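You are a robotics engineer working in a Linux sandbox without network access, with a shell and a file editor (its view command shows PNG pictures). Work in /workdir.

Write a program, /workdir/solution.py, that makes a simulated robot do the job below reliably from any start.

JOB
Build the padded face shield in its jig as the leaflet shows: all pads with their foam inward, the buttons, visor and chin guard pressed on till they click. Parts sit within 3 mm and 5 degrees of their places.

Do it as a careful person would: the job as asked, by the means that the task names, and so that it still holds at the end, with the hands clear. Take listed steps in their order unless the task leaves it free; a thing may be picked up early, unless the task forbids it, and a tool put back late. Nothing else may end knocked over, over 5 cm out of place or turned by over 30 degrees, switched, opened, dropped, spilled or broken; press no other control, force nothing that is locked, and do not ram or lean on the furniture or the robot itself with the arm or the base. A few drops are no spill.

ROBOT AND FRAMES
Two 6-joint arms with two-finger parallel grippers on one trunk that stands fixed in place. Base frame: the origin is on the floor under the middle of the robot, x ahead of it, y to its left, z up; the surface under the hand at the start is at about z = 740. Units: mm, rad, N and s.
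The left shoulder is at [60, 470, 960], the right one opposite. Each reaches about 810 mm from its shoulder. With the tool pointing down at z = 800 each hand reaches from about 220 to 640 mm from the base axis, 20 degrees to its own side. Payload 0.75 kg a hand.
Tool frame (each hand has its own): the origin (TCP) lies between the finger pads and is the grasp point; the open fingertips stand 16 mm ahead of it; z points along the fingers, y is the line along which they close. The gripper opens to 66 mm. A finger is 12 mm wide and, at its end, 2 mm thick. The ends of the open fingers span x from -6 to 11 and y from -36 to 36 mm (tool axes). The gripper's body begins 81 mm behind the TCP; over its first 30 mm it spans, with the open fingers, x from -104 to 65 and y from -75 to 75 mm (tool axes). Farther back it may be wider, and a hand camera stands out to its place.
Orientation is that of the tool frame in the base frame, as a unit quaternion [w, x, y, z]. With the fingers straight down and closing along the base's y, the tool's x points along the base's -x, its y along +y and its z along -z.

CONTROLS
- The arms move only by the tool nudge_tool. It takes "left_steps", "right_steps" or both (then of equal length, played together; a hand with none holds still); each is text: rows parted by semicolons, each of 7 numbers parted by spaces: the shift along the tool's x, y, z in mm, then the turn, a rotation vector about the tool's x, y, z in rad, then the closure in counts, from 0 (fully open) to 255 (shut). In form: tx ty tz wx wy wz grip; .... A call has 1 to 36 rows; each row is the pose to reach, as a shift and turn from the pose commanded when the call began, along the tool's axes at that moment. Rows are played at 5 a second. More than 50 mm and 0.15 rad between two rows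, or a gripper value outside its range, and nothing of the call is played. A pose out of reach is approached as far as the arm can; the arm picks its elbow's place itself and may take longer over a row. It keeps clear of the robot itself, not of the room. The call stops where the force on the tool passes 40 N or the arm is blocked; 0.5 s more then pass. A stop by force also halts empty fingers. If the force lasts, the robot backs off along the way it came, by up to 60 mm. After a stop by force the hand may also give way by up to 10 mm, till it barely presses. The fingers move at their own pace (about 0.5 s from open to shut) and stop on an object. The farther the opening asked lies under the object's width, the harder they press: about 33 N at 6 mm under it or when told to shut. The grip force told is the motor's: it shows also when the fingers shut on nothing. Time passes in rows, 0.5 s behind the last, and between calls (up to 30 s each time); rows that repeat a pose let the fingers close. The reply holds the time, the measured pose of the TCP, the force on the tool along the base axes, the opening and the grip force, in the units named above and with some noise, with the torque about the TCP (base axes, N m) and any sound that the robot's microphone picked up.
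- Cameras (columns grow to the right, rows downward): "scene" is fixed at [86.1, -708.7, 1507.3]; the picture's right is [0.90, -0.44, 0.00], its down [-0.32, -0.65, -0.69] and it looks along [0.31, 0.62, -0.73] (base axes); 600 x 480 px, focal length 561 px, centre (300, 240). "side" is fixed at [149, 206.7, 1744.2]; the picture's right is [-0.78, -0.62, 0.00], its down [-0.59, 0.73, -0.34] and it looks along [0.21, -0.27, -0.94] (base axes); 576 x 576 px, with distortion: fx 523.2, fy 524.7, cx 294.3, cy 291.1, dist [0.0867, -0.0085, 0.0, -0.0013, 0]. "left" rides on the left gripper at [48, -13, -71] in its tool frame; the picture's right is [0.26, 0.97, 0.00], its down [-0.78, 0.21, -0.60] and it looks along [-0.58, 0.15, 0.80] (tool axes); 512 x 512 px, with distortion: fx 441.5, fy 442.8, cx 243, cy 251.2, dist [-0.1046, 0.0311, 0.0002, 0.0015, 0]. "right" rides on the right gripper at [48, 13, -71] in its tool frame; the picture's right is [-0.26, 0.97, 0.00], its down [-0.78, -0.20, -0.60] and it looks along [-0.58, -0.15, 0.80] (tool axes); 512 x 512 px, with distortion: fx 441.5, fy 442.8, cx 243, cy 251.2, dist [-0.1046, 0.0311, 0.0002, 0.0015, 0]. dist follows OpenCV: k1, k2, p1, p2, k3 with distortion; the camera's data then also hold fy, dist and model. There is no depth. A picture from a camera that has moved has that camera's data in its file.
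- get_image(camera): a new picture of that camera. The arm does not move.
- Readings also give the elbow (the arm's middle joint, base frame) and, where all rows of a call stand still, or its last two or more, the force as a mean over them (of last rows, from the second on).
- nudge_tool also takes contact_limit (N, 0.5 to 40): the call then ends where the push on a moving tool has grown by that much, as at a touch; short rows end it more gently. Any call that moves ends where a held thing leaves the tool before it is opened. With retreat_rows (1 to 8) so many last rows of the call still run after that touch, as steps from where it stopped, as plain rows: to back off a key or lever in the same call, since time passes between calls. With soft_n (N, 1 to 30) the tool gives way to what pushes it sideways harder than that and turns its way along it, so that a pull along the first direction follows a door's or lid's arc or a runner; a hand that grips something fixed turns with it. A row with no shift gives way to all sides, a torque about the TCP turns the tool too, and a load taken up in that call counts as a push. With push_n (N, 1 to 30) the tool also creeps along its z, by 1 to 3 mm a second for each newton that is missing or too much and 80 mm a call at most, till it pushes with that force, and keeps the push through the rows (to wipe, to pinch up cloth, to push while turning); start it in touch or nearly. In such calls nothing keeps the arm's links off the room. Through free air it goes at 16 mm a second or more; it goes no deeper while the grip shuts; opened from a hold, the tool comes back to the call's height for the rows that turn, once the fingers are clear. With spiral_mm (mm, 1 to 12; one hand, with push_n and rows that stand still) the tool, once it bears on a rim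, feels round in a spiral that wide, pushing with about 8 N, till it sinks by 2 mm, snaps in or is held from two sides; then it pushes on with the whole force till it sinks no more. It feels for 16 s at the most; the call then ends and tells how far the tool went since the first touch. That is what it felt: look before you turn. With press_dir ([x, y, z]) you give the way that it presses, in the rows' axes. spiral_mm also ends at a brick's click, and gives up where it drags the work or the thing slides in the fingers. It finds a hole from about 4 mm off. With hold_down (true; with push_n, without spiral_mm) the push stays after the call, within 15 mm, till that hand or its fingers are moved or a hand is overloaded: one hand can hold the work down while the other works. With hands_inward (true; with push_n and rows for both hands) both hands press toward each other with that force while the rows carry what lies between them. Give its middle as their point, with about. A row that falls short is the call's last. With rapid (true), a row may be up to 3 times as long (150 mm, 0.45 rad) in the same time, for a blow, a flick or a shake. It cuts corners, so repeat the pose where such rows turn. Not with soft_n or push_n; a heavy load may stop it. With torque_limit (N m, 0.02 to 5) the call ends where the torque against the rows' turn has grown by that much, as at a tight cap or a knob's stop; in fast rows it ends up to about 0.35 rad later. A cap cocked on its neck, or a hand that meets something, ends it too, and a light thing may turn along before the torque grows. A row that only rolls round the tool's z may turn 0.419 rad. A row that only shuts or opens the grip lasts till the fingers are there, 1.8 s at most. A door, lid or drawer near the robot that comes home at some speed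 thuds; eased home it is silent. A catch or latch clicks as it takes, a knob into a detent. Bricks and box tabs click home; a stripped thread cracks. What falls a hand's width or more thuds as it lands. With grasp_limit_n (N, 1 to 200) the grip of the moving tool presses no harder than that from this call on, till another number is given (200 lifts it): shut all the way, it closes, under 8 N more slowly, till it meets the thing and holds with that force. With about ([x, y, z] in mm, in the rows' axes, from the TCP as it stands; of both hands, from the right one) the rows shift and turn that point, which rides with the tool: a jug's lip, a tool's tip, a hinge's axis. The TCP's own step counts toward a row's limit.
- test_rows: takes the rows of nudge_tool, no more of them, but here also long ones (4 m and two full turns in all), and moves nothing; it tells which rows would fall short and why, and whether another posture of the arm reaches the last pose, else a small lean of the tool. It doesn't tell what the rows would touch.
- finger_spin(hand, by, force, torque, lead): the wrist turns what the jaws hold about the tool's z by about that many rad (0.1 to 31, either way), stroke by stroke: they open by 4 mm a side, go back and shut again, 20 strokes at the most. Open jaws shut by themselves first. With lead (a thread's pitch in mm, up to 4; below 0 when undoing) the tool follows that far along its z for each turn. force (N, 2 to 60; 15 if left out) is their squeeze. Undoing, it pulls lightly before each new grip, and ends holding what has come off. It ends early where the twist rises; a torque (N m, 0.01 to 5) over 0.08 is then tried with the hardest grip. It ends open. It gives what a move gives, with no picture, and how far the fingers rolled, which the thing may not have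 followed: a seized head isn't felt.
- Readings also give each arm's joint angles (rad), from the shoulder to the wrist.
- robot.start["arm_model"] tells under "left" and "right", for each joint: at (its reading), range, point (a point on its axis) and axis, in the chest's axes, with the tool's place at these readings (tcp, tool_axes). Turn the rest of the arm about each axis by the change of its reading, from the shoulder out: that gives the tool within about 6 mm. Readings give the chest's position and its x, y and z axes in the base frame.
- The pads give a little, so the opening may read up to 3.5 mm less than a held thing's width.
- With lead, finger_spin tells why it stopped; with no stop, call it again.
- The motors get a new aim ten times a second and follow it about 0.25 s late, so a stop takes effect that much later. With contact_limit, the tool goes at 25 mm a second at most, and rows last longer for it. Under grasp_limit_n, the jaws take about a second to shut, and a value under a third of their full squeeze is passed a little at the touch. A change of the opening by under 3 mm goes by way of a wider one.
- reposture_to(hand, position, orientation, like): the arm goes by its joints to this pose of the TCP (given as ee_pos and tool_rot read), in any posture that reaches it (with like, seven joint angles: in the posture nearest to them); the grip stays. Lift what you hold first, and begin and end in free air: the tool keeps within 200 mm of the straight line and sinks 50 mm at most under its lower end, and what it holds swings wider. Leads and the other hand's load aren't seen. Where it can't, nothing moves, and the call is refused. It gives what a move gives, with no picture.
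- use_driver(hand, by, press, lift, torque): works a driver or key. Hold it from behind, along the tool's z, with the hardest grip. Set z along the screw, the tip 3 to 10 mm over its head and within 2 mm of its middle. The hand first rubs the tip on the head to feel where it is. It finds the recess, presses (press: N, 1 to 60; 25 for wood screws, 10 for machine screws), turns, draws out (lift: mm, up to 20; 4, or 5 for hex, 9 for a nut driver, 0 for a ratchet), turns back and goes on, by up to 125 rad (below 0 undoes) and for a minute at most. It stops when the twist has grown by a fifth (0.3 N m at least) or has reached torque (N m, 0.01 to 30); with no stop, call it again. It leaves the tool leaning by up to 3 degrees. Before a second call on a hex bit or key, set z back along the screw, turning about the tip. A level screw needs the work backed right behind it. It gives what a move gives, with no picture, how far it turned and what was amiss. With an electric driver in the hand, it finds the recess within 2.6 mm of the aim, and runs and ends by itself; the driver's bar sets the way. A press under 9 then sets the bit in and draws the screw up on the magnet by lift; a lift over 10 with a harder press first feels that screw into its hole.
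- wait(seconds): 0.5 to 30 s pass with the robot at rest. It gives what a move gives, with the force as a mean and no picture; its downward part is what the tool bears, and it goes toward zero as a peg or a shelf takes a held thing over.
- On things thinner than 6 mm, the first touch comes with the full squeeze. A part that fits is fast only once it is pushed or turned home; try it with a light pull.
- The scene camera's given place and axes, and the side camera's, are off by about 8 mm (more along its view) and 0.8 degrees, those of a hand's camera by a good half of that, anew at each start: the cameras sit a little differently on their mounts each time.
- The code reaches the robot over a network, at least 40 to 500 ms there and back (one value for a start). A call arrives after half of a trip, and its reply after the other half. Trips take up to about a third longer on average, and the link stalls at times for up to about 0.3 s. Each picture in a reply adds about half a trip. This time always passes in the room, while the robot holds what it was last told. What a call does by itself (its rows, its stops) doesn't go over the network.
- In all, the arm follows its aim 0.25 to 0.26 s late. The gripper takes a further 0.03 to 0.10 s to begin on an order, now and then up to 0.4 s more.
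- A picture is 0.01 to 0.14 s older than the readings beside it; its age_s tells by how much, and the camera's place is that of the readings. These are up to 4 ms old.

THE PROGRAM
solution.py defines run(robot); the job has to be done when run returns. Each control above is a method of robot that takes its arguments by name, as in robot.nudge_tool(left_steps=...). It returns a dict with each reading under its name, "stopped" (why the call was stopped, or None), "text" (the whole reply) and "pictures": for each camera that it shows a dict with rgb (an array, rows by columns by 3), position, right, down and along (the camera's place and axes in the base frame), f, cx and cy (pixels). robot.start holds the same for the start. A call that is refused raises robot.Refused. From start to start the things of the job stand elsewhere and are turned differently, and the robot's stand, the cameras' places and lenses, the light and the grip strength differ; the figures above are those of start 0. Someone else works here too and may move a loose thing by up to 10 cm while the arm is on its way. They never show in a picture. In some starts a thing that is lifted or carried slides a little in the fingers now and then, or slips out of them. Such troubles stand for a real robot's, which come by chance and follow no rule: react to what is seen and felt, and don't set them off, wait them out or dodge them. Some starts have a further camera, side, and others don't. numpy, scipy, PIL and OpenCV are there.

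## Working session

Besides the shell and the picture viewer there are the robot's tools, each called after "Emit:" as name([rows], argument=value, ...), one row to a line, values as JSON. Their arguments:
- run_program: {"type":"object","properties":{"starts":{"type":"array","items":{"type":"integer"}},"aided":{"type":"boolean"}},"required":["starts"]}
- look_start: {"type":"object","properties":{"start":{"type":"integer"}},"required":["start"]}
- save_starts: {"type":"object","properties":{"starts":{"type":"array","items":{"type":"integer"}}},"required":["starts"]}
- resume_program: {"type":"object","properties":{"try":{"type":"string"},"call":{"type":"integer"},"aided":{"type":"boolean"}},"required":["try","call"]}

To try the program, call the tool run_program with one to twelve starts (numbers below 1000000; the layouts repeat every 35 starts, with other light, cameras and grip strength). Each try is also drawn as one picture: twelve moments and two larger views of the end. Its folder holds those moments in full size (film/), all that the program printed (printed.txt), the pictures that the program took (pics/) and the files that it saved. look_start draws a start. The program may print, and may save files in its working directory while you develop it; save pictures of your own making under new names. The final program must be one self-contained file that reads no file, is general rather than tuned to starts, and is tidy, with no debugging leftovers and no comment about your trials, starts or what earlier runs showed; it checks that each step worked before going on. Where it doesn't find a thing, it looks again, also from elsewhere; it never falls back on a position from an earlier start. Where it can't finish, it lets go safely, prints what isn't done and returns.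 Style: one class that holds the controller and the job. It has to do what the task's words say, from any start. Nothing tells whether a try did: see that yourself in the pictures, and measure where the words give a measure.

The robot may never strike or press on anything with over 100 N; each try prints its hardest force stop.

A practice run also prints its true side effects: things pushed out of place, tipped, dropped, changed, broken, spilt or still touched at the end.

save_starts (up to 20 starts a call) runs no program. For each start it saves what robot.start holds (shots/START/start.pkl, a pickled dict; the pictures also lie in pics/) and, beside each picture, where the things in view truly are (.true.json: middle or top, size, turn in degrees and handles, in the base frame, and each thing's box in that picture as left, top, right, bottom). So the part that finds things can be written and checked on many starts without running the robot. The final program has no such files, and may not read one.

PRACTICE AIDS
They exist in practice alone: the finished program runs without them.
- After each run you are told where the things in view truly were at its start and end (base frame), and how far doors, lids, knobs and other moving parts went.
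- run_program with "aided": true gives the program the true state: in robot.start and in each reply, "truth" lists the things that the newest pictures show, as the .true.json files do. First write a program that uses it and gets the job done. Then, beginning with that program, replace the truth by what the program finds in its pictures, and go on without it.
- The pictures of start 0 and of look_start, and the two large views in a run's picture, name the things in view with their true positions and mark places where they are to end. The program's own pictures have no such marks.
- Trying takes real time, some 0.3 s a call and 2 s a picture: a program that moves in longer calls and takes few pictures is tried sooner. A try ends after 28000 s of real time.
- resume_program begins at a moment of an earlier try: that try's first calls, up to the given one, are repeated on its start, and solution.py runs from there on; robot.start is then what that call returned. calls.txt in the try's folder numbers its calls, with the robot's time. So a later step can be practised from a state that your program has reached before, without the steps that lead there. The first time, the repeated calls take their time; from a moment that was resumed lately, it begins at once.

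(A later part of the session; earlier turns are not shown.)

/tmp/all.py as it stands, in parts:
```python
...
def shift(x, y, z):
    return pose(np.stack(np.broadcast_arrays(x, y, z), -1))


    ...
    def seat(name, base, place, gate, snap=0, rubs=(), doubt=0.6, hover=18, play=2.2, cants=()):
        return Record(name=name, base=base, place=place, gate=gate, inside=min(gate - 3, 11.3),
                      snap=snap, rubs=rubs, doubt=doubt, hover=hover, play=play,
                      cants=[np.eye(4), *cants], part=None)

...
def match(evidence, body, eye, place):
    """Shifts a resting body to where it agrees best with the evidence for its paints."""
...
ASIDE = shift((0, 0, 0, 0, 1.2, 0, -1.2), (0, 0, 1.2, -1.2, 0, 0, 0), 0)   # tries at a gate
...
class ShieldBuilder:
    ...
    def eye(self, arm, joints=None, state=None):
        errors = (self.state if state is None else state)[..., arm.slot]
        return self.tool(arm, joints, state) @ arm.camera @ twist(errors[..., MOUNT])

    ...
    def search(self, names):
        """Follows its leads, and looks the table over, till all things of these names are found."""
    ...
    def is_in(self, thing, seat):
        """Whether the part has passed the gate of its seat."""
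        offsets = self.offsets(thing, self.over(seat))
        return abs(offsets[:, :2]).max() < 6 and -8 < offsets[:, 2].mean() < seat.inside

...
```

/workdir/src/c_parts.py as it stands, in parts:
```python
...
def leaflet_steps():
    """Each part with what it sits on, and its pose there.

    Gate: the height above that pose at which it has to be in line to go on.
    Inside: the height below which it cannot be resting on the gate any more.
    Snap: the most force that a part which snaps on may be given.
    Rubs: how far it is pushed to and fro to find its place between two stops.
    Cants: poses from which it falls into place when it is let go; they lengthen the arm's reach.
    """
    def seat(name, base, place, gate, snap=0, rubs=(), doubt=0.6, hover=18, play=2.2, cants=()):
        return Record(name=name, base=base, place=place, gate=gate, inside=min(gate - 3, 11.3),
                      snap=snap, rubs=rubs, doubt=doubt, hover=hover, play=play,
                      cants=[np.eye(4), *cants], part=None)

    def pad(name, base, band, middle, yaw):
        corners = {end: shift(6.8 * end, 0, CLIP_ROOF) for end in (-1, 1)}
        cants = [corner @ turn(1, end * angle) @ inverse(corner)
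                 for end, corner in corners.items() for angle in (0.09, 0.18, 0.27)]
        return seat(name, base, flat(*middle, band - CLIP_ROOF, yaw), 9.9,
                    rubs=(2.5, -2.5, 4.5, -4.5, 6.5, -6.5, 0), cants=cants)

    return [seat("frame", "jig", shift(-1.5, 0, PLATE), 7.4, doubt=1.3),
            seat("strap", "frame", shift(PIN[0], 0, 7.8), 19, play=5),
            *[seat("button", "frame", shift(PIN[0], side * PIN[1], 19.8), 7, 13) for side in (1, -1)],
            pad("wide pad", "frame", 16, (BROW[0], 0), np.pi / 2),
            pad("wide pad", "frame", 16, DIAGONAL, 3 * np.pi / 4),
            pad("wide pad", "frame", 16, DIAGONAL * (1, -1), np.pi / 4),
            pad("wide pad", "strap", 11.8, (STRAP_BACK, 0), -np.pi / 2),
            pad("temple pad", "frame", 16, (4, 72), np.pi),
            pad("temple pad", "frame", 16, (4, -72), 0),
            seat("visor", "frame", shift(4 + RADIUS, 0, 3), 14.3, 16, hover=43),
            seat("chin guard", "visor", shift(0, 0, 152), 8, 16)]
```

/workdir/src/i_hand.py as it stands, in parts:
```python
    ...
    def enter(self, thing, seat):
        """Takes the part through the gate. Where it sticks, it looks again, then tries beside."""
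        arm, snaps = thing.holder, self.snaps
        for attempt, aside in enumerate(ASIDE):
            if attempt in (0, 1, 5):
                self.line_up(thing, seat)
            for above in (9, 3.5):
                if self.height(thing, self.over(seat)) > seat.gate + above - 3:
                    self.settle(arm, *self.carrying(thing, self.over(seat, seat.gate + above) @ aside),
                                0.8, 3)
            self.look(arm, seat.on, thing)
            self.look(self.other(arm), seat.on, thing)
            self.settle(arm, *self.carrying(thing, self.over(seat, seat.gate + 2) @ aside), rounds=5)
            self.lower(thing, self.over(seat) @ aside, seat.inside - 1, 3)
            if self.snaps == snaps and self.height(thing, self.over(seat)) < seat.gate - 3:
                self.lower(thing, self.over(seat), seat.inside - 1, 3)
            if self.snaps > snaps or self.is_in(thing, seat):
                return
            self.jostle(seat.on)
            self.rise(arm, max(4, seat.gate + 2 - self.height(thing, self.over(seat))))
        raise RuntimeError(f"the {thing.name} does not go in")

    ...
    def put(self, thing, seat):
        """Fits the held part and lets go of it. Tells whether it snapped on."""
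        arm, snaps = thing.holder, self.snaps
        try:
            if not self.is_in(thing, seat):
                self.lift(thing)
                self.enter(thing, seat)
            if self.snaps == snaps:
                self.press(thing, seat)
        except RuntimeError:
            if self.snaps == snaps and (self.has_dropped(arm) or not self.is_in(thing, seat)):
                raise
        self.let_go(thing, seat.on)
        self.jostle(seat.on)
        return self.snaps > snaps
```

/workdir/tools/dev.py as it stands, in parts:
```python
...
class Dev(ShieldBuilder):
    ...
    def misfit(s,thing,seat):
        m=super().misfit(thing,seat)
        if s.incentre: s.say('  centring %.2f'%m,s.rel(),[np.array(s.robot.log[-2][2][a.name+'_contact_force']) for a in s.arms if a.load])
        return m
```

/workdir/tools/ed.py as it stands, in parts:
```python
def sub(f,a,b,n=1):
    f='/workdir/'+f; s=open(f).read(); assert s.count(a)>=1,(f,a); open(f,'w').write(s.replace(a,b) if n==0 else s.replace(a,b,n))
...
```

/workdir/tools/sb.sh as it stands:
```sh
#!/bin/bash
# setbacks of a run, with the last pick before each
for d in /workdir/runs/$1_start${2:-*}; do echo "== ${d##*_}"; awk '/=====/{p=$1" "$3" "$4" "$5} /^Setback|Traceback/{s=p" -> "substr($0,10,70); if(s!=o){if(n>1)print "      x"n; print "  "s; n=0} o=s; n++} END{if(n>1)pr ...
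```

```bash
cd /workdir; for s in 0 1 3 4 5 20; do echo "== $s"; sed -n '/===== chin/,$p' runs/040_start$s/trace.txt | grep -E "is_centred|centring|BUILT|OFF|BACK|Setback|===== button|stopped|nudge_tool [^N]|Error" | sed -e 's/array//g' -e "s/'//g" -e 's/  */ /g' | cut -c1-150 | grep -v centring; done; tools/sb.sh 040
```

```text
== 0
 #716 is_centred False misfit 1.38 (0.8 1.3 -0.4 | -0.2 0.3 yaw 1.3)
 #716 ===== button left cost 1.5 w 17.0 lean 0 cant 0 skew 30 [397. 52.]
 #752 is_centred True misfit 0.58 (0.9 0.3 -0.2 | 0.1 0.1 yaw 0.4)
 #753 BUILT (0.9 0.3 -0.2 | 0.1 0.1 yaw 0.4) [(frame, [476.0, -20.0, 761.0], -90.0, 0), (guard, [550.0, -19.0, 911.0], -89.0, 0)]
 #753 ===== button left cost 1.5 w 17.0 lean 0 cant 0 skew 150 [398. 52.]
 #790 OFF (-0.1 1.0 1.6 | 0.0 0.7 yaw 0.9) [(frame, [476.0, -19.0, 761.0], -89.0, 0), (guard, [550.0, -18.0, 911.0], -89.0, 0)]
 #799 is_centred False misfit 1.15 (0.4 1.1 -0.1 | 0.2 0.2 yaw 1.1)
 #799 ===== button right cost 1.5 w 17.0 lean 0 cant 0 skew 0 [399. -92.]
 #832 is_centred True misfit 0.60 (-0.3 0.9 0.0 | 0.2 0.1 yaw 0.3)
 #836 BACK True (-0.3 0.9 0.0 | 0.2 0.1 yaw 0.3) [(frame, [475.0, -20.0, 761.0], -90.0, 0), (guard, [549.0, -19.0, 911.0], -90.0, 0)]
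 #836 ===== button right cost 1.5 w 17.0 lean 0 cant 0 skew 30 [398. -91.]
 #871 OFF (0.8 0.8 0.8 | -0.6 -0.2 yaw 1.0) [(frame, [476.0, -19.0, 761.0], -89.0, 0), (guard, [550.0, -17.0, 911.0], -89.0, 0)]
 #881 is_centred False misfit 1.15 (0.6 0.9 -0.0 | 0.0 0.2 yaw 1.1)
 #881 ===== button right cost 1.5 w 17.0 lean 0 cant 0 skew 150 [401. -93.]
 #915 is_centred True misfit 0.52 (0.2 0.5 -0.0 | 0.2 0.0 yaw 0.4)
 #919 BACK True (0.2 0.5 -0.0 | 0.2 0.0 yaw 0.4) [(frame, [476.0, -19.0, 761.0], -90.0, 0), (guard, [550.0, -19.0, 911.0], -89.0, 0)]
 #919 ===== button left cost 1.5 w 17.0 lean 0 cant 0 skew 0 [397. 52.]
 #949 OFF (0.8 2.3 -1.2 | 0.6 0.1 yaw 1.2) [(frame, [476.0, -19.0, 761.0], -89.0, 0), (guard, [550.0, -17.0, 911.0], -88.0, 0)]
 #957 is_centred False misfit 1.40 (0.7 1.3 -0.1 | 0.1 -0.2 yaw 1.3)
 #957 ===== button left cost 1.5 w 17.0 lean 0 cant 0 skew 30 [396. 50.]
 #991 is_centred True misfit 0.24 (-0.0 0.3 0.2 | -0.0 0.1 yaw 0.1)
 #994 BACK True (-0.0 0.3 0.2 | -0.0 0.1 yaw 0.1) [(frame, [476.0, -20.0, 761.0], -90.0, 0), (guard, [550.0, -20.0, 911.0], -90.0, 0)]
== 1
 #772 is_centred False misfit 1.24 (0.6 -1.1 0.0 | 0.1 0.2 yaw -1.2)
 #772 ===== button right cost 1.5 w 17.0 lean 0 cant 0 skew 150 [338. 6.]
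 #800 is_centred True misfit 0.41 (-0.1 -0.6 -0.3 | 0.0 0.3 yaw -0.2)
 #801 BUILT (-0.1 -0.6 -0.3 | 0.0 0.3 yaw -0.2) [(frame, [425.0, 79.0, 761.0], -90.0, 0), (guard, [499.0, 79.0, 911.0], -90.0, 0)]
 #801 ===== button left cost 1.5 w 17.0 lean 0 cant 0 skew 60 [339. 150.]
 #838 OFF (0.6 -0.8 0.1 | 0.1 0.5 yaw -1.0) [(frame, [426.0, 79.0, 761.0], -91.0, 0), (guard, [500.0, 77.0, 911.0], -91.0, 0)]
 #847 is_centred False misfit 1.21 (0.5 -1.2 0.1 | 0.2 0.1 yaw -1.1)
 #847 ===== button left cost 1.5 w 17.0 lean 0 cant 0 skew 150 [341. 151.]
 #883 is_centred True misfit 0.40 (0.6 -0.3 -0.3 | 0.2 -0.1 yaw -0.2)
 #887 BACK True (0.6 -0.3 -0.3 | 0.2 -0.1 yaw -0.2) [(frame, [426.0, 79.0, 761.0], -90.0, 0), (guard, [500.0, 79.0, 911.0], -90.0, 0)]
 #887 ===== button right cost 1.5 w 17.0 lean 0 cant 0 skew 30 [339. 6.]
 #922 OFF (-0.6 -1.2 2.6 | -0.8 1.0 yaw -1.2) [(frame, [426.0, 78.0, 763.0], -91.0, 1), (guard, [503.0, 78.0, 911.0], -91.0, 1)]
 #931 is_centred False misfit 1.56 (0.6 -1.2 1.7 | -0.4 1.0 yaw -1.5)
 #931 ===== button left cost 1.5 w 17.0 lean 0 cant 0 skew 0 [342. 151.]
 #964 is_centred True misfit 0.53 (0.3 -0.2 -0.4 | -0.3 0.4 yaw -0.0)
 #968 BACK True (0.3 -0.2 -0.4 | -0.3 0.4 yaw -0.0) [(frame, [426.0, 80.0, 761.0], -90.0, 0), (guard, [500.0, 79.0, 911.0], -90.0, 0)]
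 #968 ===== button left cost 1.5 w 17.0 lean 0 cant 0 skew 30 [339. 151.]
 #1004 OFF (0.8 -0.7 0.3 | -0.4 0.2 yaw -0.9) [(frame, [426.0, 79.0, 761.0], -91.0, 0), (guard, [500.0, 78.0, 911.0], -91.0, 0)]
 #1012 is_centred False misfit 0.97 (0.7 -0.8 -0.1 | -0.1 0.2 yaw -0.9)
 #1012 ===== button left cost 1.5 w 17.0 lean 0 cant 0 skew 150 [340. 152.]
 #1047 is_centred True misfit 0.44 (0.4 0.0 -0.5 | -0.2 0.3 yaw 0.3)
 #1050 BACK True (0.4 0.0 -0.5 | -0.2 0.3 yaw 0.3) [(frame, [426.0, 80.0, 761.0], -90.0, 0), (guard, [500.0, 80.0, 911.0], -89.0, 0)]
== 3
 #705 is_centred False misfit 1.00 (0.4 -0.8 0.1 | 0.0 0.0 yaw -1.0)
 #705 ===== button right cost 1.5 w 17.0 lean 0 cant 0 skew 150 [447. -94.]
 #739 is_centred True misfit 0.38 (0.6 0.5 0.3 | 0.1 -0.1 yaw 0.1)
 #740 BUILT (0.6 0.5 0.3 | 0.1 -0.1 yaw 0.1) [(frame, [526.0, -20.0, 761.0], -90.0, 0), (guard, [600.0, -20.0, 911.0], -90.0, 0)]
 #740 ===== button right cost 1.5 w 17.0 lean 0 cant 0 skew 30 [450. -93.]
 #776 OFF (0.5 1.0 2.1 | -0.6 0.5 yaw 1.3) [(frame, [526.0, -19.0, 761.0], -89.0, 0), (guard, [600.0, -18.0, 911.0], -89.0, 0)]
 #785 is_centred False misfit 0.87 (0.5 0.6 0.3 | -0.1 0.0 yaw 0.9)
 #785 ===== button right cost 1.5 w 17.0 lean 0 cant 0 skew 150 [451. -94.]
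 #820 is_centred True misfit 0.41 (0.2 0.6 0.1 | 0.1 -0.1 yaw 0.2)
 #824 BACK True (0.2 0.6 0.1 | 0.1 -0.1 yaw 0.2) [(frame, [526.0, -19.0, 761.0], -90.0, 0), (guard, [600.0, -19.0, 911.0], -90.0, 0)]
 #824 ===== button right cost 1.5 w 17.0 lean 0 cant 0 skew 30 [449. -93.]
 #862 OFF (0.5 1.2 1.6 | -0.2 0.3 yaw 1.2) [(frame, [526.0, -19.0, 761.0], -89.0, 0), (guard, [600.0, -18.0, 911.0], -89.0, 0)]
 #872 is_centred False misfit 0.98 (0.5 0.4 0.2 | -0.0 -0.1 yaw 1.2)
 #872 ===== button right cost 1.5 w 17.0 lean 0 cant 0 skew 150 [451. -95.]
 #908 is_centred True misfit 0.46 (-0.1 0.4 0.3 | 0.1 -0.1 yaw 0.4)
 #912 BACK True (-0.1 0.4 0.3 | 0.1 -0.1 yaw 0.4) [(frame, [526.0, -20.0, 761.0], -90.0, 0), (guard, [600.0, -19.0, 911.0], -90.0, 0)]
 #912 ===== button right cost 1.5 w 17.0 lean 0 cant 0 skew 30 [449. -94.]
 #948 OFF (0.1 -1.1 1.5 | -0.6 0.1 yaw -0.9) [(frame, [526.0, -21.0, 761.0], -91.0, 0), (guard, [600.0, -23.0, 911.0], -91.0, 0)]
 #958 is_centred False misfit 1.11 (0.4 -0.9 0.1 | -0.1 -0.2 yaw -1.1)
 #958 ===== button right cost 1.5 w 17.0 lean 0 cant 0 skew 150 [448. -93.]
 #991 is_centred True misfit 0.42 (0.4 0.8 0.2 | 0.0 -0.1 yaw -0.1)
 #994 BACK True (0.4 0.8 0.2 | 0.0 -0.1 yaw -0.1) [(frame, [526.0, -20.0, 761.0], -90.0, 0), (guard, [600.0, -20.0, 911.0], -90.0, 0)]
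== 4
 #796 is_centred True misfit 0.48 (0.3 0.3 -0.0 | -0.1 -0.2 yaw 0.5)
 #797 BUILT (0.3 0.3 -0.0 | -0.1 -0.2 yaw 0.5) [(frame, [526.0, 80.0, 761.0], -90.0, 0), (guard, [600.0, 81.0, 911.0], -89.0, 0)]
 #797 ===== button left cost 1.5 w 17.0 lean 0 cant 0 skew 30 [446. 149.]
 #831 OFF (0.7 -0.8 2.4 | 0.8 1.2 yaw -1.2) [(frame, [526.0, 79.0, 761.0], -91.0, 0), (guard, [600.0, 78.0, 911.0], -91.0, 0)]
 #837 is_centred True misfit 0.79 (0.2 -0.8 0.4 | 0.1 -0.1 yaw -0.6)
 #839 BACK True (0.2 -0.8 0.4 | 0.1 -0.1 yaw -0.6) [(frame, [526.0, 79.0, 761.0], -91.0, 0), (guard, [600.0, 78.0, 911.0], -91.0, 0)]
 #839 ===== button left cost 1.5 w 17.0 lean 0 cant 0 skew 150 [447. 150.]
 #879 OFF (0.3 0.9 0.9 | -0.1 0.2 yaw 1.1) [(frame, [526.0, 81.0, 761.0], -89.0, 0), (guard, [600.0, 83.0, 911.0], -89.0, 0)]
 #889 is_centred False misfit 1.24 (0.4 1.1 0.3 | -0.1 0.1 yaw 1.2)
 #889 ===== button left cost 1.5 w 17.0 lean 0 cant 0 skew 0 [445. 150.]
 #925 is_centred True misfit 0.63 (0.9 0.1 -0.2 | 0.1 0.1 yaw 0.5)
 #929 BACK True (0.9 0.1 -0.2 | 0.1 0.1 yaw 0.5) [(frame, [526.0, 80.0, 761.0], -90.0, 0), (guard, [600.0, 81.0, 911.0], -89.0, 0)]
 #929 ===== button left cost 1.5 w 17.0 lean 0 cant 0 skew 0 [445. 149.]
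 #966 OFF (-0.0 0.5 0.7 | 1.3 0.8 yaw 1.0) [(frame, [526.0, 81.0, 761.0], -89.0, 0), (guard, [600.0, 82.0, 911.0], -89.0, 0)]
 #976 is_centred False misfit 0.94 (0.4 0.7 0.3 | -0.0 0.0 yaw 1.0)
 #976 ===== button left cost 1.5 w 17.0 lean 0 cant 0 skew 30 [445. 150.]
 #1011 is_centred True misfit 0.30 (0.2 -0.3 0.3 | -0.1 0.2 yaw 0.1)
 #1014 BACK True (0.2 -0.3 0.3 | -0.1 0.2 yaw 0.1) [(frame, [526.0, 80.0, 761.0], -90.0, 0), (guard, [600.0, 80.0, 911.0], -90.0, 0)]
== 5
 #808 is_centred False misfit 1.32 (0.5 -1.2 -0.2 | -0.0 0.0 yaw -1.3)
 #808 ===== button right cost 1.5 w 17.0 lean 0 cant 0 skew 120 [ 446. -136.]
 #844 is_centred True misfit 0.40 (0.2 0.1 -0.1 | 0.3 0.4 yaw -0.2)
 #845 BUILT (0.2 0.1 -0.1 | 0.3 0.4 yaw -0.2) [(frame, [526.0, -70.0, 761.0], -90.0, 0), (guard, [600.0, -70.0, 911.0], -91.0, 0)]
 #845 ===== button right cost 1.5 w 17.0 lean 0 cant 0 skew 150 [ 448. -137.]
 #884 OFF (0.4 -1.1 1.1 | -0.3 0.3 yaw -1.2) [(frame, [526.0, -72.0, 761.0], -91.0, 0), (guard, [600.0, -73.0, 911.0], -92.0, 0)]
 #893 is_centred False misfit 1.24 (0.6 -1.1 -0.2 | -0.1 -0.1 yaw -1.2)
 #893 ===== button right cost 1.5 w 17.0 lean 0 cant 0 skew 30 [ 447. -137.]
 #928 is_centred True misfit 0.48 (-0.1 -0.7 -0.2 | -0.1 -0.1 yaw -0.2)
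 #932 BACK True (-0.1 -0.7 -0.2 | -0.1 -0.1 yaw -0.2) [(frame, [525.0, -71.0, 761.0], -90.0, 0), (guard, [599.0, -71.0, 911.0], -91.0, 0)]
 #932 ===== button right cost 1.5 w 17.0 lean 0 cant 0 skew 150 [ 448. -139.]
 #968 OFF (0.1 0.0 1.3 | -0.5 0.4 yaw 0.9) [(frame, [526.0, -69.0, 761.0], -89.0, 0), (guard, [600.0, -68.0, 911.0], -90.0, 0)]
 #978 is_centred False misfit 0.94 (0.6 0.8 0.1 | -0.0 0.0 yaw 0.9)
 #978 ===== button right cost 1.5 w 17.0 lean 0 cant 0 skew 30 [ 450. -137.]
 #1013 is_centred True misfit 0.51 (0.3 0.7 -0.1 | 0.0 -0.2 yaw 0.3)
 #1017 BACK True (0.3 0.7 -0.1 | 0.0 -0.2 yaw 0.3) [(frame, [526.0, -69.0, 761.0], -90.0, 0), (guard, [600.0, -69.0, 911.0], -90.0, 0)]
 #1017 ===== button right cost 1.5 w 17.0 lean 0 cant 0 skew 150 [ 449. -137.]
 #1055 OFF (0.2 -0.8 1.3 | -0.6 0.2 yaw -1.0) [(frame, [526.0, -71.0, 761.0], -91.0, 0), (guard, [600.0, -72.0, 911.0], -92.0, 0)]
 #1066 is_centred False misfit 0.99 (0.6 -0.9 0.2 | -0.1 0.1 yaw -0.9)
 #1066 ===== button right cost 1.5 w 17.0 lean 0 cant 0 skew 30 [ 448. -137.]
 #1101 is_centred True misfit 0.49 (0.7 -0.4 0.1 | -0.0 -0.1 yaw -0.3)
 #1105 BACK True (0.7 -0.4 0.1 | -0.0 -0.1 yaw -0.3) [(frame, [526.0, -70.0, 761.0], -90.0, 0), (guard, [600.0, -71.0, 911.0], -91.0, 0)]
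== 20
 #1244 is_centred False misfit 1.32 (0.5 1.3 -0.1 | -0.0 -0.0 yaw 1.3)
 #1244 ===== button left cost 1.6 w 17.0 lean 7 cant 0 skew 150 [497. 96.]
 #1278 is_centred True misfit 0.27 (-0.5 0.1 0.3 | -0.1 0.1 yaw 0.0)
 #1279 BUILT (-0.5 0.1 0.3 | -0.1 0.1 yaw 0.0) [(frame, [575.0, 30.0, 761.0], -90.0, 0), (guard, [649.0, 30.0, 911.0], -90.0, 0)]
 #1279 ===== button left cost 1.6 w 17.0 lean 7 cant 0 skew 60 [499. 97.]
 #1315 OFF (-0.2 1.2 2.2 | 0.3 0.8 yaw 1.0) [(frame, [576.0, 31.0, 761.0], -89.0, 0), (guard, [650.0, 33.0, 911.0], -89.0, 0)]
 #1323 is_centred False misfit 1.31 (0.9 1.1 -0.0 | 0.1 0.0 yaw 1.3)
 #1323 ===== button left cost 1.6 w 17.0 lean 7 cant 0 skew 0 [498. 96.]
 s.tell(OFF); ok=any(s.attempt(s.finish) for _ in range(4))
 s.tell(OFF); ok=any(s.attempt(s.finish) for _ in range(4))
KeyError: left_contact_force
== start0
  #32 frame left cost -> the frame is not where it was.
  #32 frame left cost -> things are not where they were.
  #421 wide pad right -> the wide pad is not home.
== start1
  #527 temple pad left -> the temple pad is not home.
== start20
  #162 strap left cost -> the strap is not where it was.
  #162 strap left cost -> things are not where they were.
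  #333 wide pad left -> the wide pad is held amiss.
  #831 visor left cost -> the visor is not home.
  #896 visor left cost -> the visor is not home.
  #931 visor left cost -> the visor is not home.
  #964 visor left cost -> the visor is not home.
  #999 visor left cost -> the visor is not home.
  #1035 visor left cost -> the visor is not home.
  #1073 visor left cost -> the visor is not home.
  #1323 button left cost ->  (most recent call last):
== start3
== start4
  #33 frame left cost -> the frame is not where it was.
  #33 frame left cost -> things are not where they were.
  #492 temple pad left -> the temple pad is not home.
== start5
```

```bash
cd /workdir && sed -i "s/,\[np.array(s.robot.log\[-2\]\[2\]\[a.name+'_contact_force'\]) for a in s.arms if a.load\])/)/" tools/dev.py; awk '/#831 =====/,/===== chin/' runs/040_start20/trace.txt | grep -v -E "^ pic|^     [a-z(].* (ok |BAD)|^   settle|gate  |lineup|frame misfit" | sed -e 's/doubt.*F / F/' -e 's/  */ /g' | cut -c1-130 | awk '/push 0/{l=$0;next} {if(l)print l; l=""; print}' | head -120
```

```text
 #831 ===== visor left cost 5.7 w 1.5 lean 35 cant 0 skew 0 [ 398. -122.]
 #847 picked [-1.8 -0. -2.6] gap 0.3
 push 0 #848 (-245.5 -142.5 18.4 | 0.3 -0.0 yaw -1.3) F[-0.1 -0.6 -8.2] gap 0.3
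 hover #854 (1.5 6.7 54.6 | 0.6 0.7 yaw 1.8) F[-11.9 7. -2.4] gap 0.3
 push 0 #868 (1.1 -1.7 17.7 | -0.1 -0.1 yaw -0.3) F[ 2.3 -1.3 4.6] gap 0.3
 push 3 #869 (-2.0 1.6 13.4 | 0.3 0.7 yaw 0.1) F[-0.2 1. -1.2] gap 0.3
 push 0 #872 (0.9 0.9 6.5 | 0.3 0.5 yaw 0.1) F[-6.1 3.8 4.5] gap 0.3
 push 3 #873 (-0.0 0.4 6.5 | 0.2 0.6 yaw -0.0) F[-11.9 8.2 2.6] gap 0.3
 push 6 #874 (-1.4 1.3 6.1 | 0.3 1.0 yaw -0.1) F[ 2.9 -1.5 2.8] gap 0.3
 push 9 #875 (0.1 1.8 5.7 | 0.2 0.9 yaw 0.2) F[10.8 -6.6 15.7] gap 0.3
 push 12 #876 (-0.2 1.4 5.6 | 0.1 1.1 yaw 0.1) F[-4.4 2.1 12.6] gap 0.3
 push 15 #877 (-0.8 1.6 5.4 | 0.1 1.3 yaw 0.2) F[-1.8 1.1 15.1] gap 0.3
 pressed #877 (-0.8 1.6 5.4 | 0.1 1.3 yaw 0.2) F[-1.8 1.1 15.1] gap 0.3
 push 1 #878 (-1.1 2.3 6.0 | -0.1 1.6 yaw 0.5) F[ 2.4 -1.9 0.2] gap 0.3
 end5 #891 (-0.8 2.9 3.4 | 1.6 1.9 yaw 1.6) doubt 0.18 sdz 0.2
Setback: the visor is not home.
 #896 ===== visor left cost 6.6 w 1.5 lean 35 cant 0 skew 0 [645. 25.]
 #906 picked [-1.6 0. -1.7] gap 0.3
 push 0 #907 (1.1 0.8 6.8 | 0.4 -0.6 yaw -0.2) F[ 20.8 -13.4 2.8] gap 0.3
 push 3 #908 (1.7 0.6 6.8 | 0.3 -0.7 yaw -0.1) F[ 0.5 -0.2 8.1] gap 0.3
 push 6 #909 (0.4 1.0 6.4 | 0.4 -0.3 yaw -0.3) F[-11.7 7.5 7.3] gap 0.3
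 push 9 #910 (0.0 1.0 6.0 | 0.3 -0.0 yaw -0.1) F[-10.4 6.1 11. ] gap 0.3
 push 12 #911 (0.1 1.6 5.6 | 0.3 0.1 yaw 0.0) F[-7.1 4.3 12.6] gap 0.3
 push 15 #912 (-0.3 2.1 5.3 | 0.3 0.4 yaw 0.3) F[ 2.3 -1.1 16.6] gap 0.3
 pressed #912 (-0.3 2.1 5.3 | 0.3 0.4 yaw 0.3) F[ 2.3 -1.1 16.6] gap 0.3
 push 1 #913 (-0.1 3.3 5.8 | 0.3 0.4 yaw 0.4) F[1.8 0.1 0.1] gap 0.3
 #917 refind visor right None 
 end5 #926 (-1.0 3.3 3.2 | 1.9 2.1 yaw 1.9) doubt 0.22 sdz 0.2
Setback: the visor is not home.
 #931 ===== visor left cost 6.7 w 1.5 lean 35 cant 0 skew 0 [646. 25.]
 #941 picked [ 0.3 -0. -1.6] gap 0.3
 push 0 #942 (1.2 0.7 7.0 | 0.5 -0.8 yaw -0.2) F[ 19. -12.5 2.1] gap 0.3
 push 3 #943 (0.6 1.4 6.5 | 0.5 -0.6 yaw 0.1) F[-13.5 10.5 6.1] gap 0.3
 push 6 #944 (0.5 1.2 6.4 | 0.4 -0.6 yaw -0.1) F[-8.4 5.3 8.9] gap 0.3
 push 9 #945 (0.6 1.5 6.1 | 0.5 -0.7 yaw -0.0) F[-0.7 1.6 11.5] gap 0.3
 push 12 #946 (0.2 1.2 6.2 | 0.4 -0.5 yaw -0.1) F[ 3.5 -2.6 15.7] gap 0.3
 push 15 #947 (-0.6 1.8 6.0 | 0.2 -0.2 yaw 0.0) F[-4.2 2.8 14.8] gap 0.3
 pressed #947 (-0.6 1.8 6.0 | 0.2 -0.2 yaw 0.0) F[-4.2 2.8 14.8] gap 0.3
 push 1 #948 (-1.4 3.1 6.1 | 0.3 0.0 yaw 0.1) F[ 6.1 -2.9 2.2] gap 0.3
 #952 refind visor right None 
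 end5 #959 (-0.8 3.2 3.1 | 1.9 1.9 yaw 1.8) doubt 0.22 sdz 0.2
Setback: the visor is not home.
 #964 ===== visor left cost 6.6 w 1.5 lean 35 cant 0 skew 0 [645. 25.]
 #974 picked [ 0.3 -0. -2. ] gap 0.3
 push 0 #975 (1.7 0.7 7.2 | 0.6 -0.9 yaw -0.1) F[ 19.7 -13.8 2.2] gap 0.3
 push 3 #976 (0.8 1.1 6.6 | 0.5 -0.8 yaw -0.1) F[-12.2 8. 3.9] gap 0.3
 push 6 #977 (0.8 1.2 6.5 | 0.5 -0.8 yaw -0.1) F[-7.5 4.8 7.9] gap 0.3
 push 9 #978 (0.1 1.0 6.3 | 0.4 -0.4 yaw -0.1) F[-1. 1.7 10.5] gap 0.3
 push 12 #979 (-0.2 1.0 6.1 | 0.3 -0.3 yaw -0.1) F[-6.5 3.8 11.9] gap 0.3
 push 15 #980 (-1.2 2.0 5.6 | 0.1 0.3 yaw 0.1) F[ 3.8 -2.1 16. ] gap 0.3
 pressed #980 (-1.2 2.0 5.6 | 0.1 0.3 yaw 0.1) F[ 3.8 -2.1 16. ] gap 0.3
 push 1 #981 (-0.9 3.5 5.7 | 0.2 0.4 yaw 0.5) F[ 2.1 -1.1 -0.6] gap 0.3
 #985 refind visor right None 
 end5 #994 (-1.0 3.5 3.2 | 1.6 2.2 yaw 2.1) doubt 0.22 sdz 0.2
Setback: the visor is not home.
 #999 ===== visor left cost 7.0 w 1.5 lean 42 cant 0 skew 0 [645. 25.]
 #1012 picked [-0.5 0. -1. ] gap 0.3
 push 0 #1013 (2.3 1.0 7.0 | 0.6 -0.8 yaw 0.0) F[ 17.6 -11.5 0.5] gap 0.3
 push 3 #1014 (1.3 0.4 7.0 | 0.4 -0.8 yaw -0.3) F[-10.9 6.5 6.6] gap 0.3
 push 6 #1015 (1.8 0.6 6.8 | 0.3 -0.6 yaw -0.1) F[-2.2 1.2 8.3] gap 0.3
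 push 9 #1016 (0.8 1.5 6.2 | 0.3 -0.3 yaw -0.1) F[-3.2 2.6 10.7] gap 0.3
 push 12 #1017 (0.5 3.3 6.2 | 0.2 0.2 yaw 0.2) F[-6.2 4.9 11.5] gap 0.3
 push 15 #1018 (-0.5 5.3 5.2 | -0.1 1.1 yaw 0.7) F[-4.4 2.9 14.6] gap 0.3
 pressed #1018 (-0.5 5.3 5.2 | -0.1 1.1 yaw 0.7) F[-4.4 2.9 14.6] gap 0.3
 push 1 #1019 (-0.7 6.8 5.8 | -0.2 1.5 yaw 1.1) F[ 0.9 -0.4 -0.1] gap 0.3
 #1022 refind visor left True (0.4 -1.0 -2.7 | 1.0 2.1 yaw 1.9)
 #1023 refind visor right None 
 end5 #1030 (-0.9 3.4 2.7 | 0.8 3.6 yaw 2.1) doubt 0.27 sdz 0.3
Setback: the visor is not home.
 #1035 ===== visor left cost 7.1 w 1.5 lean 42 cant 0 skew 0 [648. 29.]
 #1047 picked [-1.7 -0. -1.8] gap 0.3
 push 0 #1048 (1.8 0.2 7.3 | -0.6 0.2 yaw -0.0) F[ 17.9 -12. -0.6] gap 0.3
 push 3 #1049 (0.5 1.8 5.8 | 0.5 -0.1 yaw 0.0) F[1.1 0. 0.8] gap 0.3
 push 3 #1050 (0.4 1.7 5.7 | 0.4 -0.0 yaw -0.0) F[-8.9 6.5 7. ] gap 0.3
 push 6 #1051 (0.2 1.6 5.4 | 0.4 0.1 yaw -0.0) F[-2. 1.3 11.5] gap 0.3
 push 9 #1052 (-0.7 1.7 5.1 | 0.4 0.4 yaw -0.1) F[-7.3 4.5 10.5] gap 0.3
 push 12 #1053 (-0.5 2.1 4.6 | 0.3 0.9 yaw 0.1) F[-5. 2.8 10.6] gap 0.3
 push 15 #1054 (-0.9 3.3 4.0 | 0.4 1.3 yaw 0.2) F[-6.8 5.1 15.6] gap 0.3
 pressed #1054 (-0.9 3.3 4.0 | 0.4 1.3 yaw 0.2) F[-6.8 5.1 15.6] gap 0.3
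 push 1 #1055 (-1.6 4.2 4.2 | 0.3 1.7 yaw 0.4) F[-6.6 3.8 0.3] gap 0.3
 #1059 refind visor right None 
 end5 #1067 (-1.2 3.8 3.3 | 0.9 3.4 yaw 2.3) doubt 0.28 sdz 0.3
Setback: the visor is not home.
 #1073 ===== visor left cost 7.1 w 1.5 lean 42 cant 0 skew 0 [647. 27.]
 #1085 picked [-0.7 -0. -1.8] gap 0.3
 push 0 #1086 (1.9 0.6 8.6 | -0.4 0.1 yaw -0.3) F[ 18.6 -11.1 -0.5] gap 0.3
 push 3 #1087 (0.9 2.7 7.2 | 0.5 -0.2 yaw 0.1) F[ 3.3 -1.5 1.1] gap 0.3
 push 3 #1088 (0.7 2.9 6.8 | 0.4 0.0 yaw 0.2) F[-6.8 5.4 7.8] gap 0.3
 push 6 #1089 (1.0 2.7 7.3 | -0.1 0.3 yaw 0.1) F[-4.7 2.8 11.1] gap 0.3
 push 9 #1090 (0.6 2.5 7.3 | -0.3 0.6 yaw -0.1) F[-7.2 4.2 10.2] gap 0.3
 push 12 #1091 (0.4 6.0 5.8 | 0.7 0.6 yaw 0.6) F[0.7 1.2 6.6] gap 0.3
 push 12 #1092 (-0.4 5.4 5.5 | 0.2 1.1 yaw 0.6) F[-10.2 6.5 14.4] gap 0.3
 push 15 #1093 (-0.4 5.0 5.8 | -0.4 1.7 yaw 0.5) F[-0.6 1.3 18.2] gap 0.3
 pressed #1093 (-0.4 5.0 5.8 | -0.4 1.7 yaw 0.5) F[-0.6 1.3 18.2] gap 0.3
 push 1 #1094 (-0.9 6.0 6.5 | -0.5 2.1 yaw 0.8) F[ 3.3 -0.9 0.4] gap 0.3
 #1097 refind visor left True (1.7 -0.1 -3.4 | 0.6 1.5 yaw 3.0)
 #1098 refind visor right None 
 end5 #1108 (-1.0 4.6 4.2 | 0.5 3.3 yaw 2.7) doubt 0.22 sdz 0.2
Setback: the visor is not home.
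 #1114 ===== visor left cost 7.0 w 1.5 lean 42 cant 0 skew 0 [648. 30.]
 #1124 picked [-1.3 0. -2.2] gap 0.7
 push 0 #1125 (-4.2 8.7 27.2 | 1.3 3.9 yaw 2.3) F[ 2.2 -1.3 -9.2] gap 0.7
 hover #1136 (-0.7 4.2 59.5 | 0.6 0.1 yaw 1.0) F[10.9 -6.4 -1.9] gap 0.3
 push 0 #1151 (-0.0 0.6 11.2 | 0.3 0.4 yaw -0.0) F[ 7. -4.8 -0.7] gap 0.3
 push 3 #1152 (-0.7 0.9 10.5 | -0.0 0.8 yaw 0.1) F[13.4 -8. 1.3] gap 0.3
 push 0 #1153 (-0.8 1.8 10.5 | -0.0 0.9 yaw 0.2) F[-5.7 3.1 -3.6] gap 0.3
 push 3 #1154 (-0.7 1.9 6.8 | -0.2 1.1 yaw 0.4) F[-6.7 4.2 2.9] gap 0.3
 push 0 #1155 (1.9 0.9 7.8 | -0.5 0.8 yaw 0.3) F[-0.3 0.6 3.5] gap 0.3
 push 3 #1156 (-0.5 3.4 3.2 | 0.6 1.0 yaw 0.6) F[ 1.1 -0.2 -3.5] gap 0.3
 push 0 #1158 (1.3 1.7 0.6 | 0.5 0.5 yaw 0.1) F[-3.9 2.5 4.4] gap 0.3
 #1159 nudge_tool None ['heard: snap']
 push 3 #1159 (1.2 2.2 -0.4 | 0.4 0.7 yaw 0.1) F[ 1.4 -0.7 9.5] gap 0.3
 pressed #1159 (1.2 2.2 -0.4 | 0.4 0.7 yaw 0.1) F[ 1.4 -0.7 9.5] gap 0.3
 push 1 #1160 (1.2 2.3 -0.2 | 0.3 0.8 yaw 0.2) F[ 0.6 0.2 -0.7] gap 0.3
 #1166 refind chin guard right False 
 #1166 stopover 13.6 chin guard [ 409. -220.]
 #1166 ===== chin guard right cost 1.5 w 7.7 lean 0 cant 0 skew -0 [ 525. -345.]
```

```bash
cd /workdir && cat > /tmp/vz.py <<'E'
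import re,sys,glob
kind=sys.argv[2]; top=float(sys.argv[3])
for f in sorted(glob.glob('/workdir/runs/%s_start*/trace.txt'%sys.argv[1])):
    cur=None;out=[]
    for l in open(f):
        m=re.search(r'===== (\w+)',l)
        if m: cur=m.group(1); on=False; out+=['|']*(cur==kind and bool(out)); continue
        if cur!=kind: continue
        if re.match(r'\s+gate ',l): on=True
        if 'snap' in l: out.append('SNAP')
        if re.match(r'\s+stuck ',l): out.append('STUCK'); on=False
        if re.match(r'\s+pressed ',l): on=False
        m=re.match(r'\s+push (\d+)\s+#\d+ \((\S+) (\S+) (\S+) ',l)
        if m and on and abs(float(m.group(2)))<10 and float(m.group(4))<top: out.append('%.0f'%float(m.group(4))+('' if m.group(1)=='0' else '/'+m.group(1)))
    print(f.split('/')[-2].replace('_start','.'),' '.join(out)[:170])
E
python3 /tmp/vz.py '0[34][0139]' visor 13
```

```text
031.10 8 6 3 2 1 SNAP 1/3
031.11 -10 -11 -12 -12/3 -12/1 | | | 11 11 7 3 SNAP 1
031.15 13 12 12 10/3 10 7/3 7 7/3 4/6 4 2/3 1/3 SNAP -1/3
031.17 
031.20 9 9 2/3 2 SNAP 2/3
031.23 9 5 2 2 SNAP 1/3
031.33 12 13 10/3 9 6 6 3/3 2 2/3 SNAP 2/6
031.4 13 10 9 10 4/3 6 2/3 3 2/3 2/6 2/9 1/12 1/15 1/18 -0/21 -1/24 -1/27 | 2 SNAP 1
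031.5 11 9 7 7 2/3 1 SNAP 1/3
031.7 11 11 5/3 SNAP 1
033.102 12 11 10 9 4/3 3 1 SNAP 1
033.103 11 9 8 6 5 4 SNAP 1/3
033.117 11 7 5 3 1 2 1/3 0/6 0/9 1/12 0/15 | 1 SNAP 0/3
033.119 12 10 5 1 SNAP 1
033.120 13 12 11 9/3 8 7 6 3/3 SNAP 1
033.122 10 6 3 2 SNAP 0
033.126 5 1 SNAP 1
033.128 11 10 10/3 11 11/3 8 SNAP 6
033.131 STUCK 12 11 11/3 STUCK STUCK 12 12 10/3 10 7/3 8 4/3 4 2/3 SNAP 0/3
033.134 12 12 10/3 9 4/3 4 2/3 2 SNAP 1/3
039.140 12 11 11/3 12 8/3 7 5 3 SNAP 2
039.141 12 11 4/3 2 2 SNAP -0/3
039.142 12 4/3 4 3 2/3 2/3 2/6 2/9 2/12 2/15 | SNAP 0
039.143 12 11 9/3 4 SNAP 1
039.144 11 10 10 4/3 2 1 0 0/3 0/6 0/9 0/12 -0/15 | -0 SNAP -1/3
039.145 10/3 10 9/3 10 4/3 2 2 1/3 SNAP -0/6
039.146 12 11 9/3 5 2 2 SNAP 1/3
039.147 12 8/3 8 3/3 1 1 SNAP 0/3
039.148 12 12 7 5 3 1 SNAP 0
039.149 10 7 4 3 3 SNAP 2/3
039.150 7/3 4 2 1 SNAP 1/3
039.151 STUCK 12 9 6 5 3 2 SNAP 1/3
040.0 12 6 4 2 SNAP 2
040.1 10/3 9 3/3 2 2/3 2/6 1/9 1/12 SNAP 1/15
040.20 8 6 6 6/3 6/6 6/9 6/12 5/15 | 7 7/3 6/6 6/9 6/12 5/15 | 7 6/3 6/6 6/9 6/12 6/15 | 7 7/3 6/6 6/9 6/12 6/15 | 7 7/3 7/6 6/9 6/12 5/15 | 7 6/3 6/3 5/6 5/9 5/12 4/15 | 9 7/3 
040.3 12 8 7 SNAP 1/3
040.4 8 5 2 SNAP 1
040.5 12 11 11 11/3 8 6 3 2 1 SNAP 1/3
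```

```bash
cd /workdir && cat > /tmp/e.py <<'E'
exec(open('/workdir/tools/ed.py').read())
S='src/h_survey.py'; J='src/j_job.py'
sub(C,'''    Inside: the height below which it cannot be resting on the gate any more.
''','''    Inside: the height below which it cannot be resting on anything but its seat any more.
    Entry: where, from that pose, it has most room on its way down.
''')
sub(C,'''    def seat(name, base, place, gate, snap=0, rubs=(), doubt=0.6, hover=18, play=2.2, cants=()):
        return Record(name=name, base=base, place=place, gate=gate, inside=min(gate - 3, 11.3),
                      snap=snap, rubs=rubs, doubt=doubt, hover=hover, play=play,
                      cants=[np.eye(4), *cants], part=None)
''','''    def seat(name, base, place, gate, inside=None, entry=(0, 0, 0), snap=0, rubs=(), cants=(),
             doubt=0.6, hover=18, play=2.2):
        return Record(name=name, base=base, place=place, gate=gate, inside=inside or gate - 3,
                      entry=shift(*entry), snap=snap, rubs=rubs, cants=[np.eye(4), *cants],
                      doubt=doubt, hover=hover, play=play, part=None, tries=0)
''')
sub(C,'''7.8), 19, play=5),''','''7.8), 19, inside=11.3, play=5),''')
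sub(C,'''19.8), 7, 13) for side in (1, -1)],''','''19.8), 7, snap=13)
              for side in (1, -1)],''')
sub(C,'''0, 3), 14.3, 16, hover=43),''','''0, 3), 14.3, inside=5, entry=(0.6, 0, 0),
                 snap=16, hover=43),''')
sub(C,'''152), 8, 16)]''','''152), 8, snap=16)]''')
sub(I,'''enumerate(ASIDE):''','''enumerate(seat.entry @ ASIDE):''')
sub(I,'''        """Fits the held part and lets go of it. Tells whether it snapped on."""
        arm, snaps = thing.holder, self.snaps
        try:
            if not self.is_in(thing, seat):
''','''        """Fits the held part and lets go of it. Tells whether it snapped on.

        A part that is in its seat already is only pressed again, unless that has failed before.
        """
        arm, snaps = thing.holder, self.snaps
        seat.tries += 1
        try:
            if seat.tries % 3 == 0 or not self.is_in(thing, seat):
''')
E
python3 /tmp/e.py; cat tools/ed.py
sh() { awk "/#$2 =====/,/Setback/" runs/$1/trace.txt | grep -v -E "^ pic|^     [a-z(].* (ok |BAD)|^   settle|lineup|frame misfit" | sed -e 's/doubt.*F / F/' -e 's/  */ /g' | cut -c1-130 | awk '/gate/{g=1;next} g||/=====|picked|refind/' ; }
sh 040_start0 421; sh 040_start1 527; sh 040_start4 492; sh 039_start149 422
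```

```text
def sub(f,a,b,n=1):
    f='/workdir/'+f; s=open(f).read(); assert s.count(a)>=1,(f,a); open(f,'w').write(s.replace(a,b) if n==0 else s.replace(a,b,n))
def between(f,a,b,new):
    f='/workdir/'+f; s=open(f).read(); i=s.index(a); j=s.index(b,i) if b else len(s); open(f,'w').write(s[:i]+new+s[j:])
A,B,C,D,E,F,G,H,I='src/a_head.py src/b_solids.py src/c_parts.py src/d_arm.py src/e_vision.py src/f_find.py src/g_class.py src/h_plan.py src/i_hand.py'.split()
 #421 ===== wide pad right cost 1.8 w 18.0 lean 0 cant 0 skew -0 [ 607. -375.]
 #430 picked [ 0. -0. -1.] gap 17.2
 push 0 #450 (-0.9 0.4 11.0 | 0.2 -0.6 yaw -0.0) F[-3. -4.2 2.6] gap 17.2
 push 0 #451 (-0.5 0.2 9.5 | 0.1 -0.9 yaw -0.0) F[-2. -3.5 4.3] gap 17.2
 push 0 #452 (0.5 -0.4 6.6 | -0.0 -1.0 yaw -0.0) F[-6.6 -9.5 3.4] gap 17.2
 push 0 #453 (-0.2 -0.4 5.5 | -0.1 -0.8 yaw -0.1) F[ 3.2 4.5 -2.5] gap 17.2
 push 0 #454 (-0.6 -0.0 4.0 | 0.0 -0.6 yaw -0.0) F[-0.5 -0.6 3.7] gap 17.2
 push 0 #455 (-0.5 -0.1 3.5 | 0.0 -0.6 yaw -0.1) F[-4.2 -6.5 5.2] gap 17.2
 push 3 #456 (-1.9 0.5 3.4 | 0.2 -0.3 yaw -0.0) F[-1.1 -2.1 7.9] gap 17.2
 push 3 #457 (2.2 -0.4 3.6 | -0.1 -1.4 yaw 0.3) F[ 0.8 3.5 -1.8] gap 17.2
 push 3 #458 (-0.4 -0.5 3.5 | -0.2 -0.7 yaw -0.0) F[-0.6 -0.2 0.2] gap 17.2
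 push 3 #459 (3.2 -0.1 3.3 | 0.1 -1.6 yaw 0.4) F[ 8. 11.7 -1.1] gap 17.2
 push 3 #460 (-2.9 1.7 3.2 | -0.0 0.3 yaw -0.2) F[3.1 5.7 2. ] gap 17.2
 push 3 #461 (2.8 -0.2 2.0 | 0.7 0.3 yaw 0.2) F[13.6 20.9 -7.4] gap 17.2
 push 3 #462 (-4.8 1.1 3.2 | -0.6 0.4 yaw -0.1) F[ -9.1 -15.2 11.4] gap 17.2
 push 3 #463 (-2.8 0.4 3.4 | -0.8 -0.2 yaw 0.1) F[ 7.2 11.3 0.4] gap 17.2
 pressed #463 (-2.8 0.4 3.4 | -0.8 -0.2 yaw 0.1) F[ 7.2 11.3 0.4] gap 17.2
 push 1 #464 (-1.8 -0.1 3.8 | -0.8 -0.5 yaw 0.1) F[-3.4 -4.8 0.1] gap 17.2
 #471 refind wide pad right True (-2.9 0.1 1.0 | -0.9 7.8 yaw 1.8)
 end5 #477 (-6.1 -0.3 2.6 | -1.2 14.1 yaw 0.1) doubt 0.16 sdz 0.2
Setback: the wide pad is not home.
 #527 ===== temple pad left cost 4.4 w 24.0 lean 21 cant 0 skew -0 [251. -99.]
 #544 picked [-1.2 -0. -2.8] gap 22.8
 push 0 #563 (-0.0 -0.8 7.8 | 0.3 0.5 yaw -0.2) F[-7.5 9.9 2. ] gap 22.8
 push 0 #564 (0.8 0.4 3.5 | 0.5 0.4 yaw -0.2) F[-2.5 3.4 3.6] gap 22.8
 push 0 #565 (0.5 0.5 2.6 | 0.4 0.5 yaw -0.3) F[-7.5 7.4 10.2] gap 22.8
 push 3 #566 (-0.4 0.4 2.5 | 0.4 0.7 yaw -0.3) F[-1.7 2.9 14.5] gap 22.8
 push 3 #567 (0.1 0.3 2.6 | 0.5 0.6 yaw -0.1) F[ 3.9 -1.7 1.2] gap 22.8
 push 3 #568 (-1.5 0.7 2.6 | 0.9 0.6 yaw -0.1) F[-2.3 4.2 0.6] gap 22.8
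 push 3 #569 (0.0 -0.4 2.5 | 0.4 0.4 yaw -0.1) F[-0.1 2.4 7.1] gap 22.8
 push 3 #570 (-2.0 0.4 2.4 | 0.9 0.5 yaw -0.3) F[-2.4 -1. 8.4] gap 22.8
 push 3 #571 (0.9 -0.8 2.5 | -0.0 0.5 yaw 0.2) F[-3.1 5.5 9. ] gap 22.8
 push 3 #572 (-3.1 0.9 2.6 | 0.9 0.9 yaw -0.4) F[ 0.3 -3.6 8.1] gap 22.8
 push 3 #573 (-2.3 0.6 2.6 | 1.0 0.5 yaw -0.2) F[ 4.3 -3.2 1.7] gap 22.8
 pressed #573 (-2.3 0.6 2.6 | 1.0 0.5 yaw -0.2) F[ 4.3 -3.2 1.7] gap 22.8
 push 1 #574 (-1.4 0.4 2.8 | 1.0 0.3 yaw 0.0) F[-4.8 5.4 -0.2] gap 22.8
 #581 refind temple pad left True (1.8 -1.7 1.0 | -8.0 -9.8 yaw 1.4)
 end5 #585 (3.9 -1.2 2.7 | -5.1 -13.1 yaw -2.1) doubt 0.21 sdz 0.2
Setback: the temple pad is not home.
 #492 ===== temple pad left cost 1.6 w 18.0 lean 0 cant 0 skew 0 [310. -12.]
 #508 picked [ 0.6 -0. 1.4] gap 17.4
 push 0 #527 (-1.6 1.8 15.8 | 0.7 -0.3 yaw 0.3) F[ 19.2 -13.5 -5.3] gap 17.4
 push 0 #528 (1.0 -0.6 11.0 | -0.0 -1.0 yaw 0.2) F[-9.7 7.9 2.7] gap 17.4
 push 0 #529 (0.5 -0.3 5.4 | -0.0 -1.1 yaw 0.2) F[-7.1 4.8 3. ] gap 17.4
 push 0 #530 (-0.8 0.2 3.4 | 0.2 -0.7 yaw 0.3) F[-9.2 7.3 5.4] gap 17.4
 push 0 #531 (-0.9 0.3 3.4 | 0.2 -0.7 yaw 0.0) F[-11.6 8.5 6. ] gap 17.2
 push 3 #532 (-1.1 0.3 3.4 | 0.1 -1.0 yaw -0.1) F[-15.6 11.1 10.1] gap 17.2
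 push 3 #533 (1.0 -0.6 3.3 | -0.1 -1.6 yaw 0.0) F[ 5.1 -2.4 1.2] gap 17.2
 push 3 #534 (-1.8 0.1 3.3 | 0.2 -0.7 yaw -0.1) F[ 9.1 -6.5 2.8] gap 17.2
 push 3 #535 (2.1 -0.9 3.3 | -0.8 -1.3 yaw 0.0) F[ 1.2 -0.7 -0.7] gap 17.2
 push 3 #536 (-6.1 0.5 5.3 | -0.6 0.7 yaw -0.1) F[-4.2 3.2 3.5] gap 17.2
 push 3 #537 (2.5 -0.2 2.6 | 0.8 -0.3 yaw 0.2) F[ 17.1 -11.2 -5.8] gap 17.2
 push 3 #538 (-6.2 0.3 3.3 | -0.5 0.2 yaw -0.1) F[-17.7 12.2 11. ] gap 17.2
 push 3 #539 (-3.0 -0.4 3.4 | -0.5 -1.0 yaw 0.1) F[0. 1. 1.1] gap 17.2
 pressed #539 (-3.0 -0.4 3.4 | -0.5 -1.0 yaw 0.1) F[0. 1. 1.1] gap 17.2
 push 1 #540 (-2.1 -0.4 4.4 | -0.7 -1.4 yaw 0.1) F[-11.8 8.7 0.2] gap 17.2
 #544 refind temple pad right True (-0.9 -1.5 1.8 | 4.1 0.8 yaw -5.1)
 end5 #551 (-3.7 -1.1 4.6 | -5.9 0.8 yaw -0.5) doubt 0.17 sdz 0.2
Setback: the temple pad is not home.
 #422 ===== temple pad right cost 4.9 w 24.0 lean 28 cant 0 skew 0 [ 555. -181.]
 #434 picked [ 0.1 -0. 1.7] gap 22.8
 push 0 #453 (0.7 0.3 10.0 | -0.6 0.4 yaw -0.1) F[-7.3 -6.3 3.4] gap 22.8
 push 0 #454 (1.6 0.4 4.8 | -0.5 0.3 yaw -0.1) F[-11.5 -10.1 3.8] gap 22.8
 push 0 #455 (-0.8 -1.2 3.1 | -0.9 0.8 yaw -0.4) F[-0.6 -2.3 4. ] gap 22.8
 push 0 #456 (0.4 0.2 2.3 | -0.5 0.7 yaw -0.1) F[-5. -4.4 -1.7] gap 22.8
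 push 3 #457 (-0.5 -0.0 0.2 | -0.5 0.8 yaw -0.1) F[-9.6 -9.2 7.1] gap 22.8
 push 3 #458 (1.3 0.1 0.6 | -0.2 0.4 yaw -0.0) F[-8.7 -7. 0.8] gap 22.8
 push 3 #459 (1.3 -0.0 0.6 | -0.2 0.4 yaw -0.0) F[ 5.6 4.6 -0.3] gap 22.8
 push 3 #460 (-0.3 -0.1 0.6 | -0.0 1.1 yaw -0.2) F[-0.1 0.5 0.8] gap 22.8
 push 3 #461 (-0.9 -0.3 0.5 | -0.1 1.2 yaw -0.3) F[ 9.2 10.5 0.7] gap 22.8
 pressed #461 (-0.9 -0.3 0.5 | -0.1 1.2 yaw -0.3) F[ 9.2 10.5 0.7] gap 22.8
 push 1 #462 (-0.4 0.2 0.6 | 0.1 1.1 yaw -0.3) F[-3.2 -3.4 0.5] gap 22.8
 #465 refind temple pad right False 
 #466 refind temple pad left True (0.7 0.9 -2.9 | -9.3 -5.4 yaw -4.0)
 #468 refind temple pad right False 
 #471 refind temple pad right False 
 #474 refind temple pad left False 
 end5 #474 (0.2 1.0 -2.3 | -9.3 -4.4 yaw -4.3) doubt 2.42 sdz 1.3
Setback: the temple pad is not home.
```

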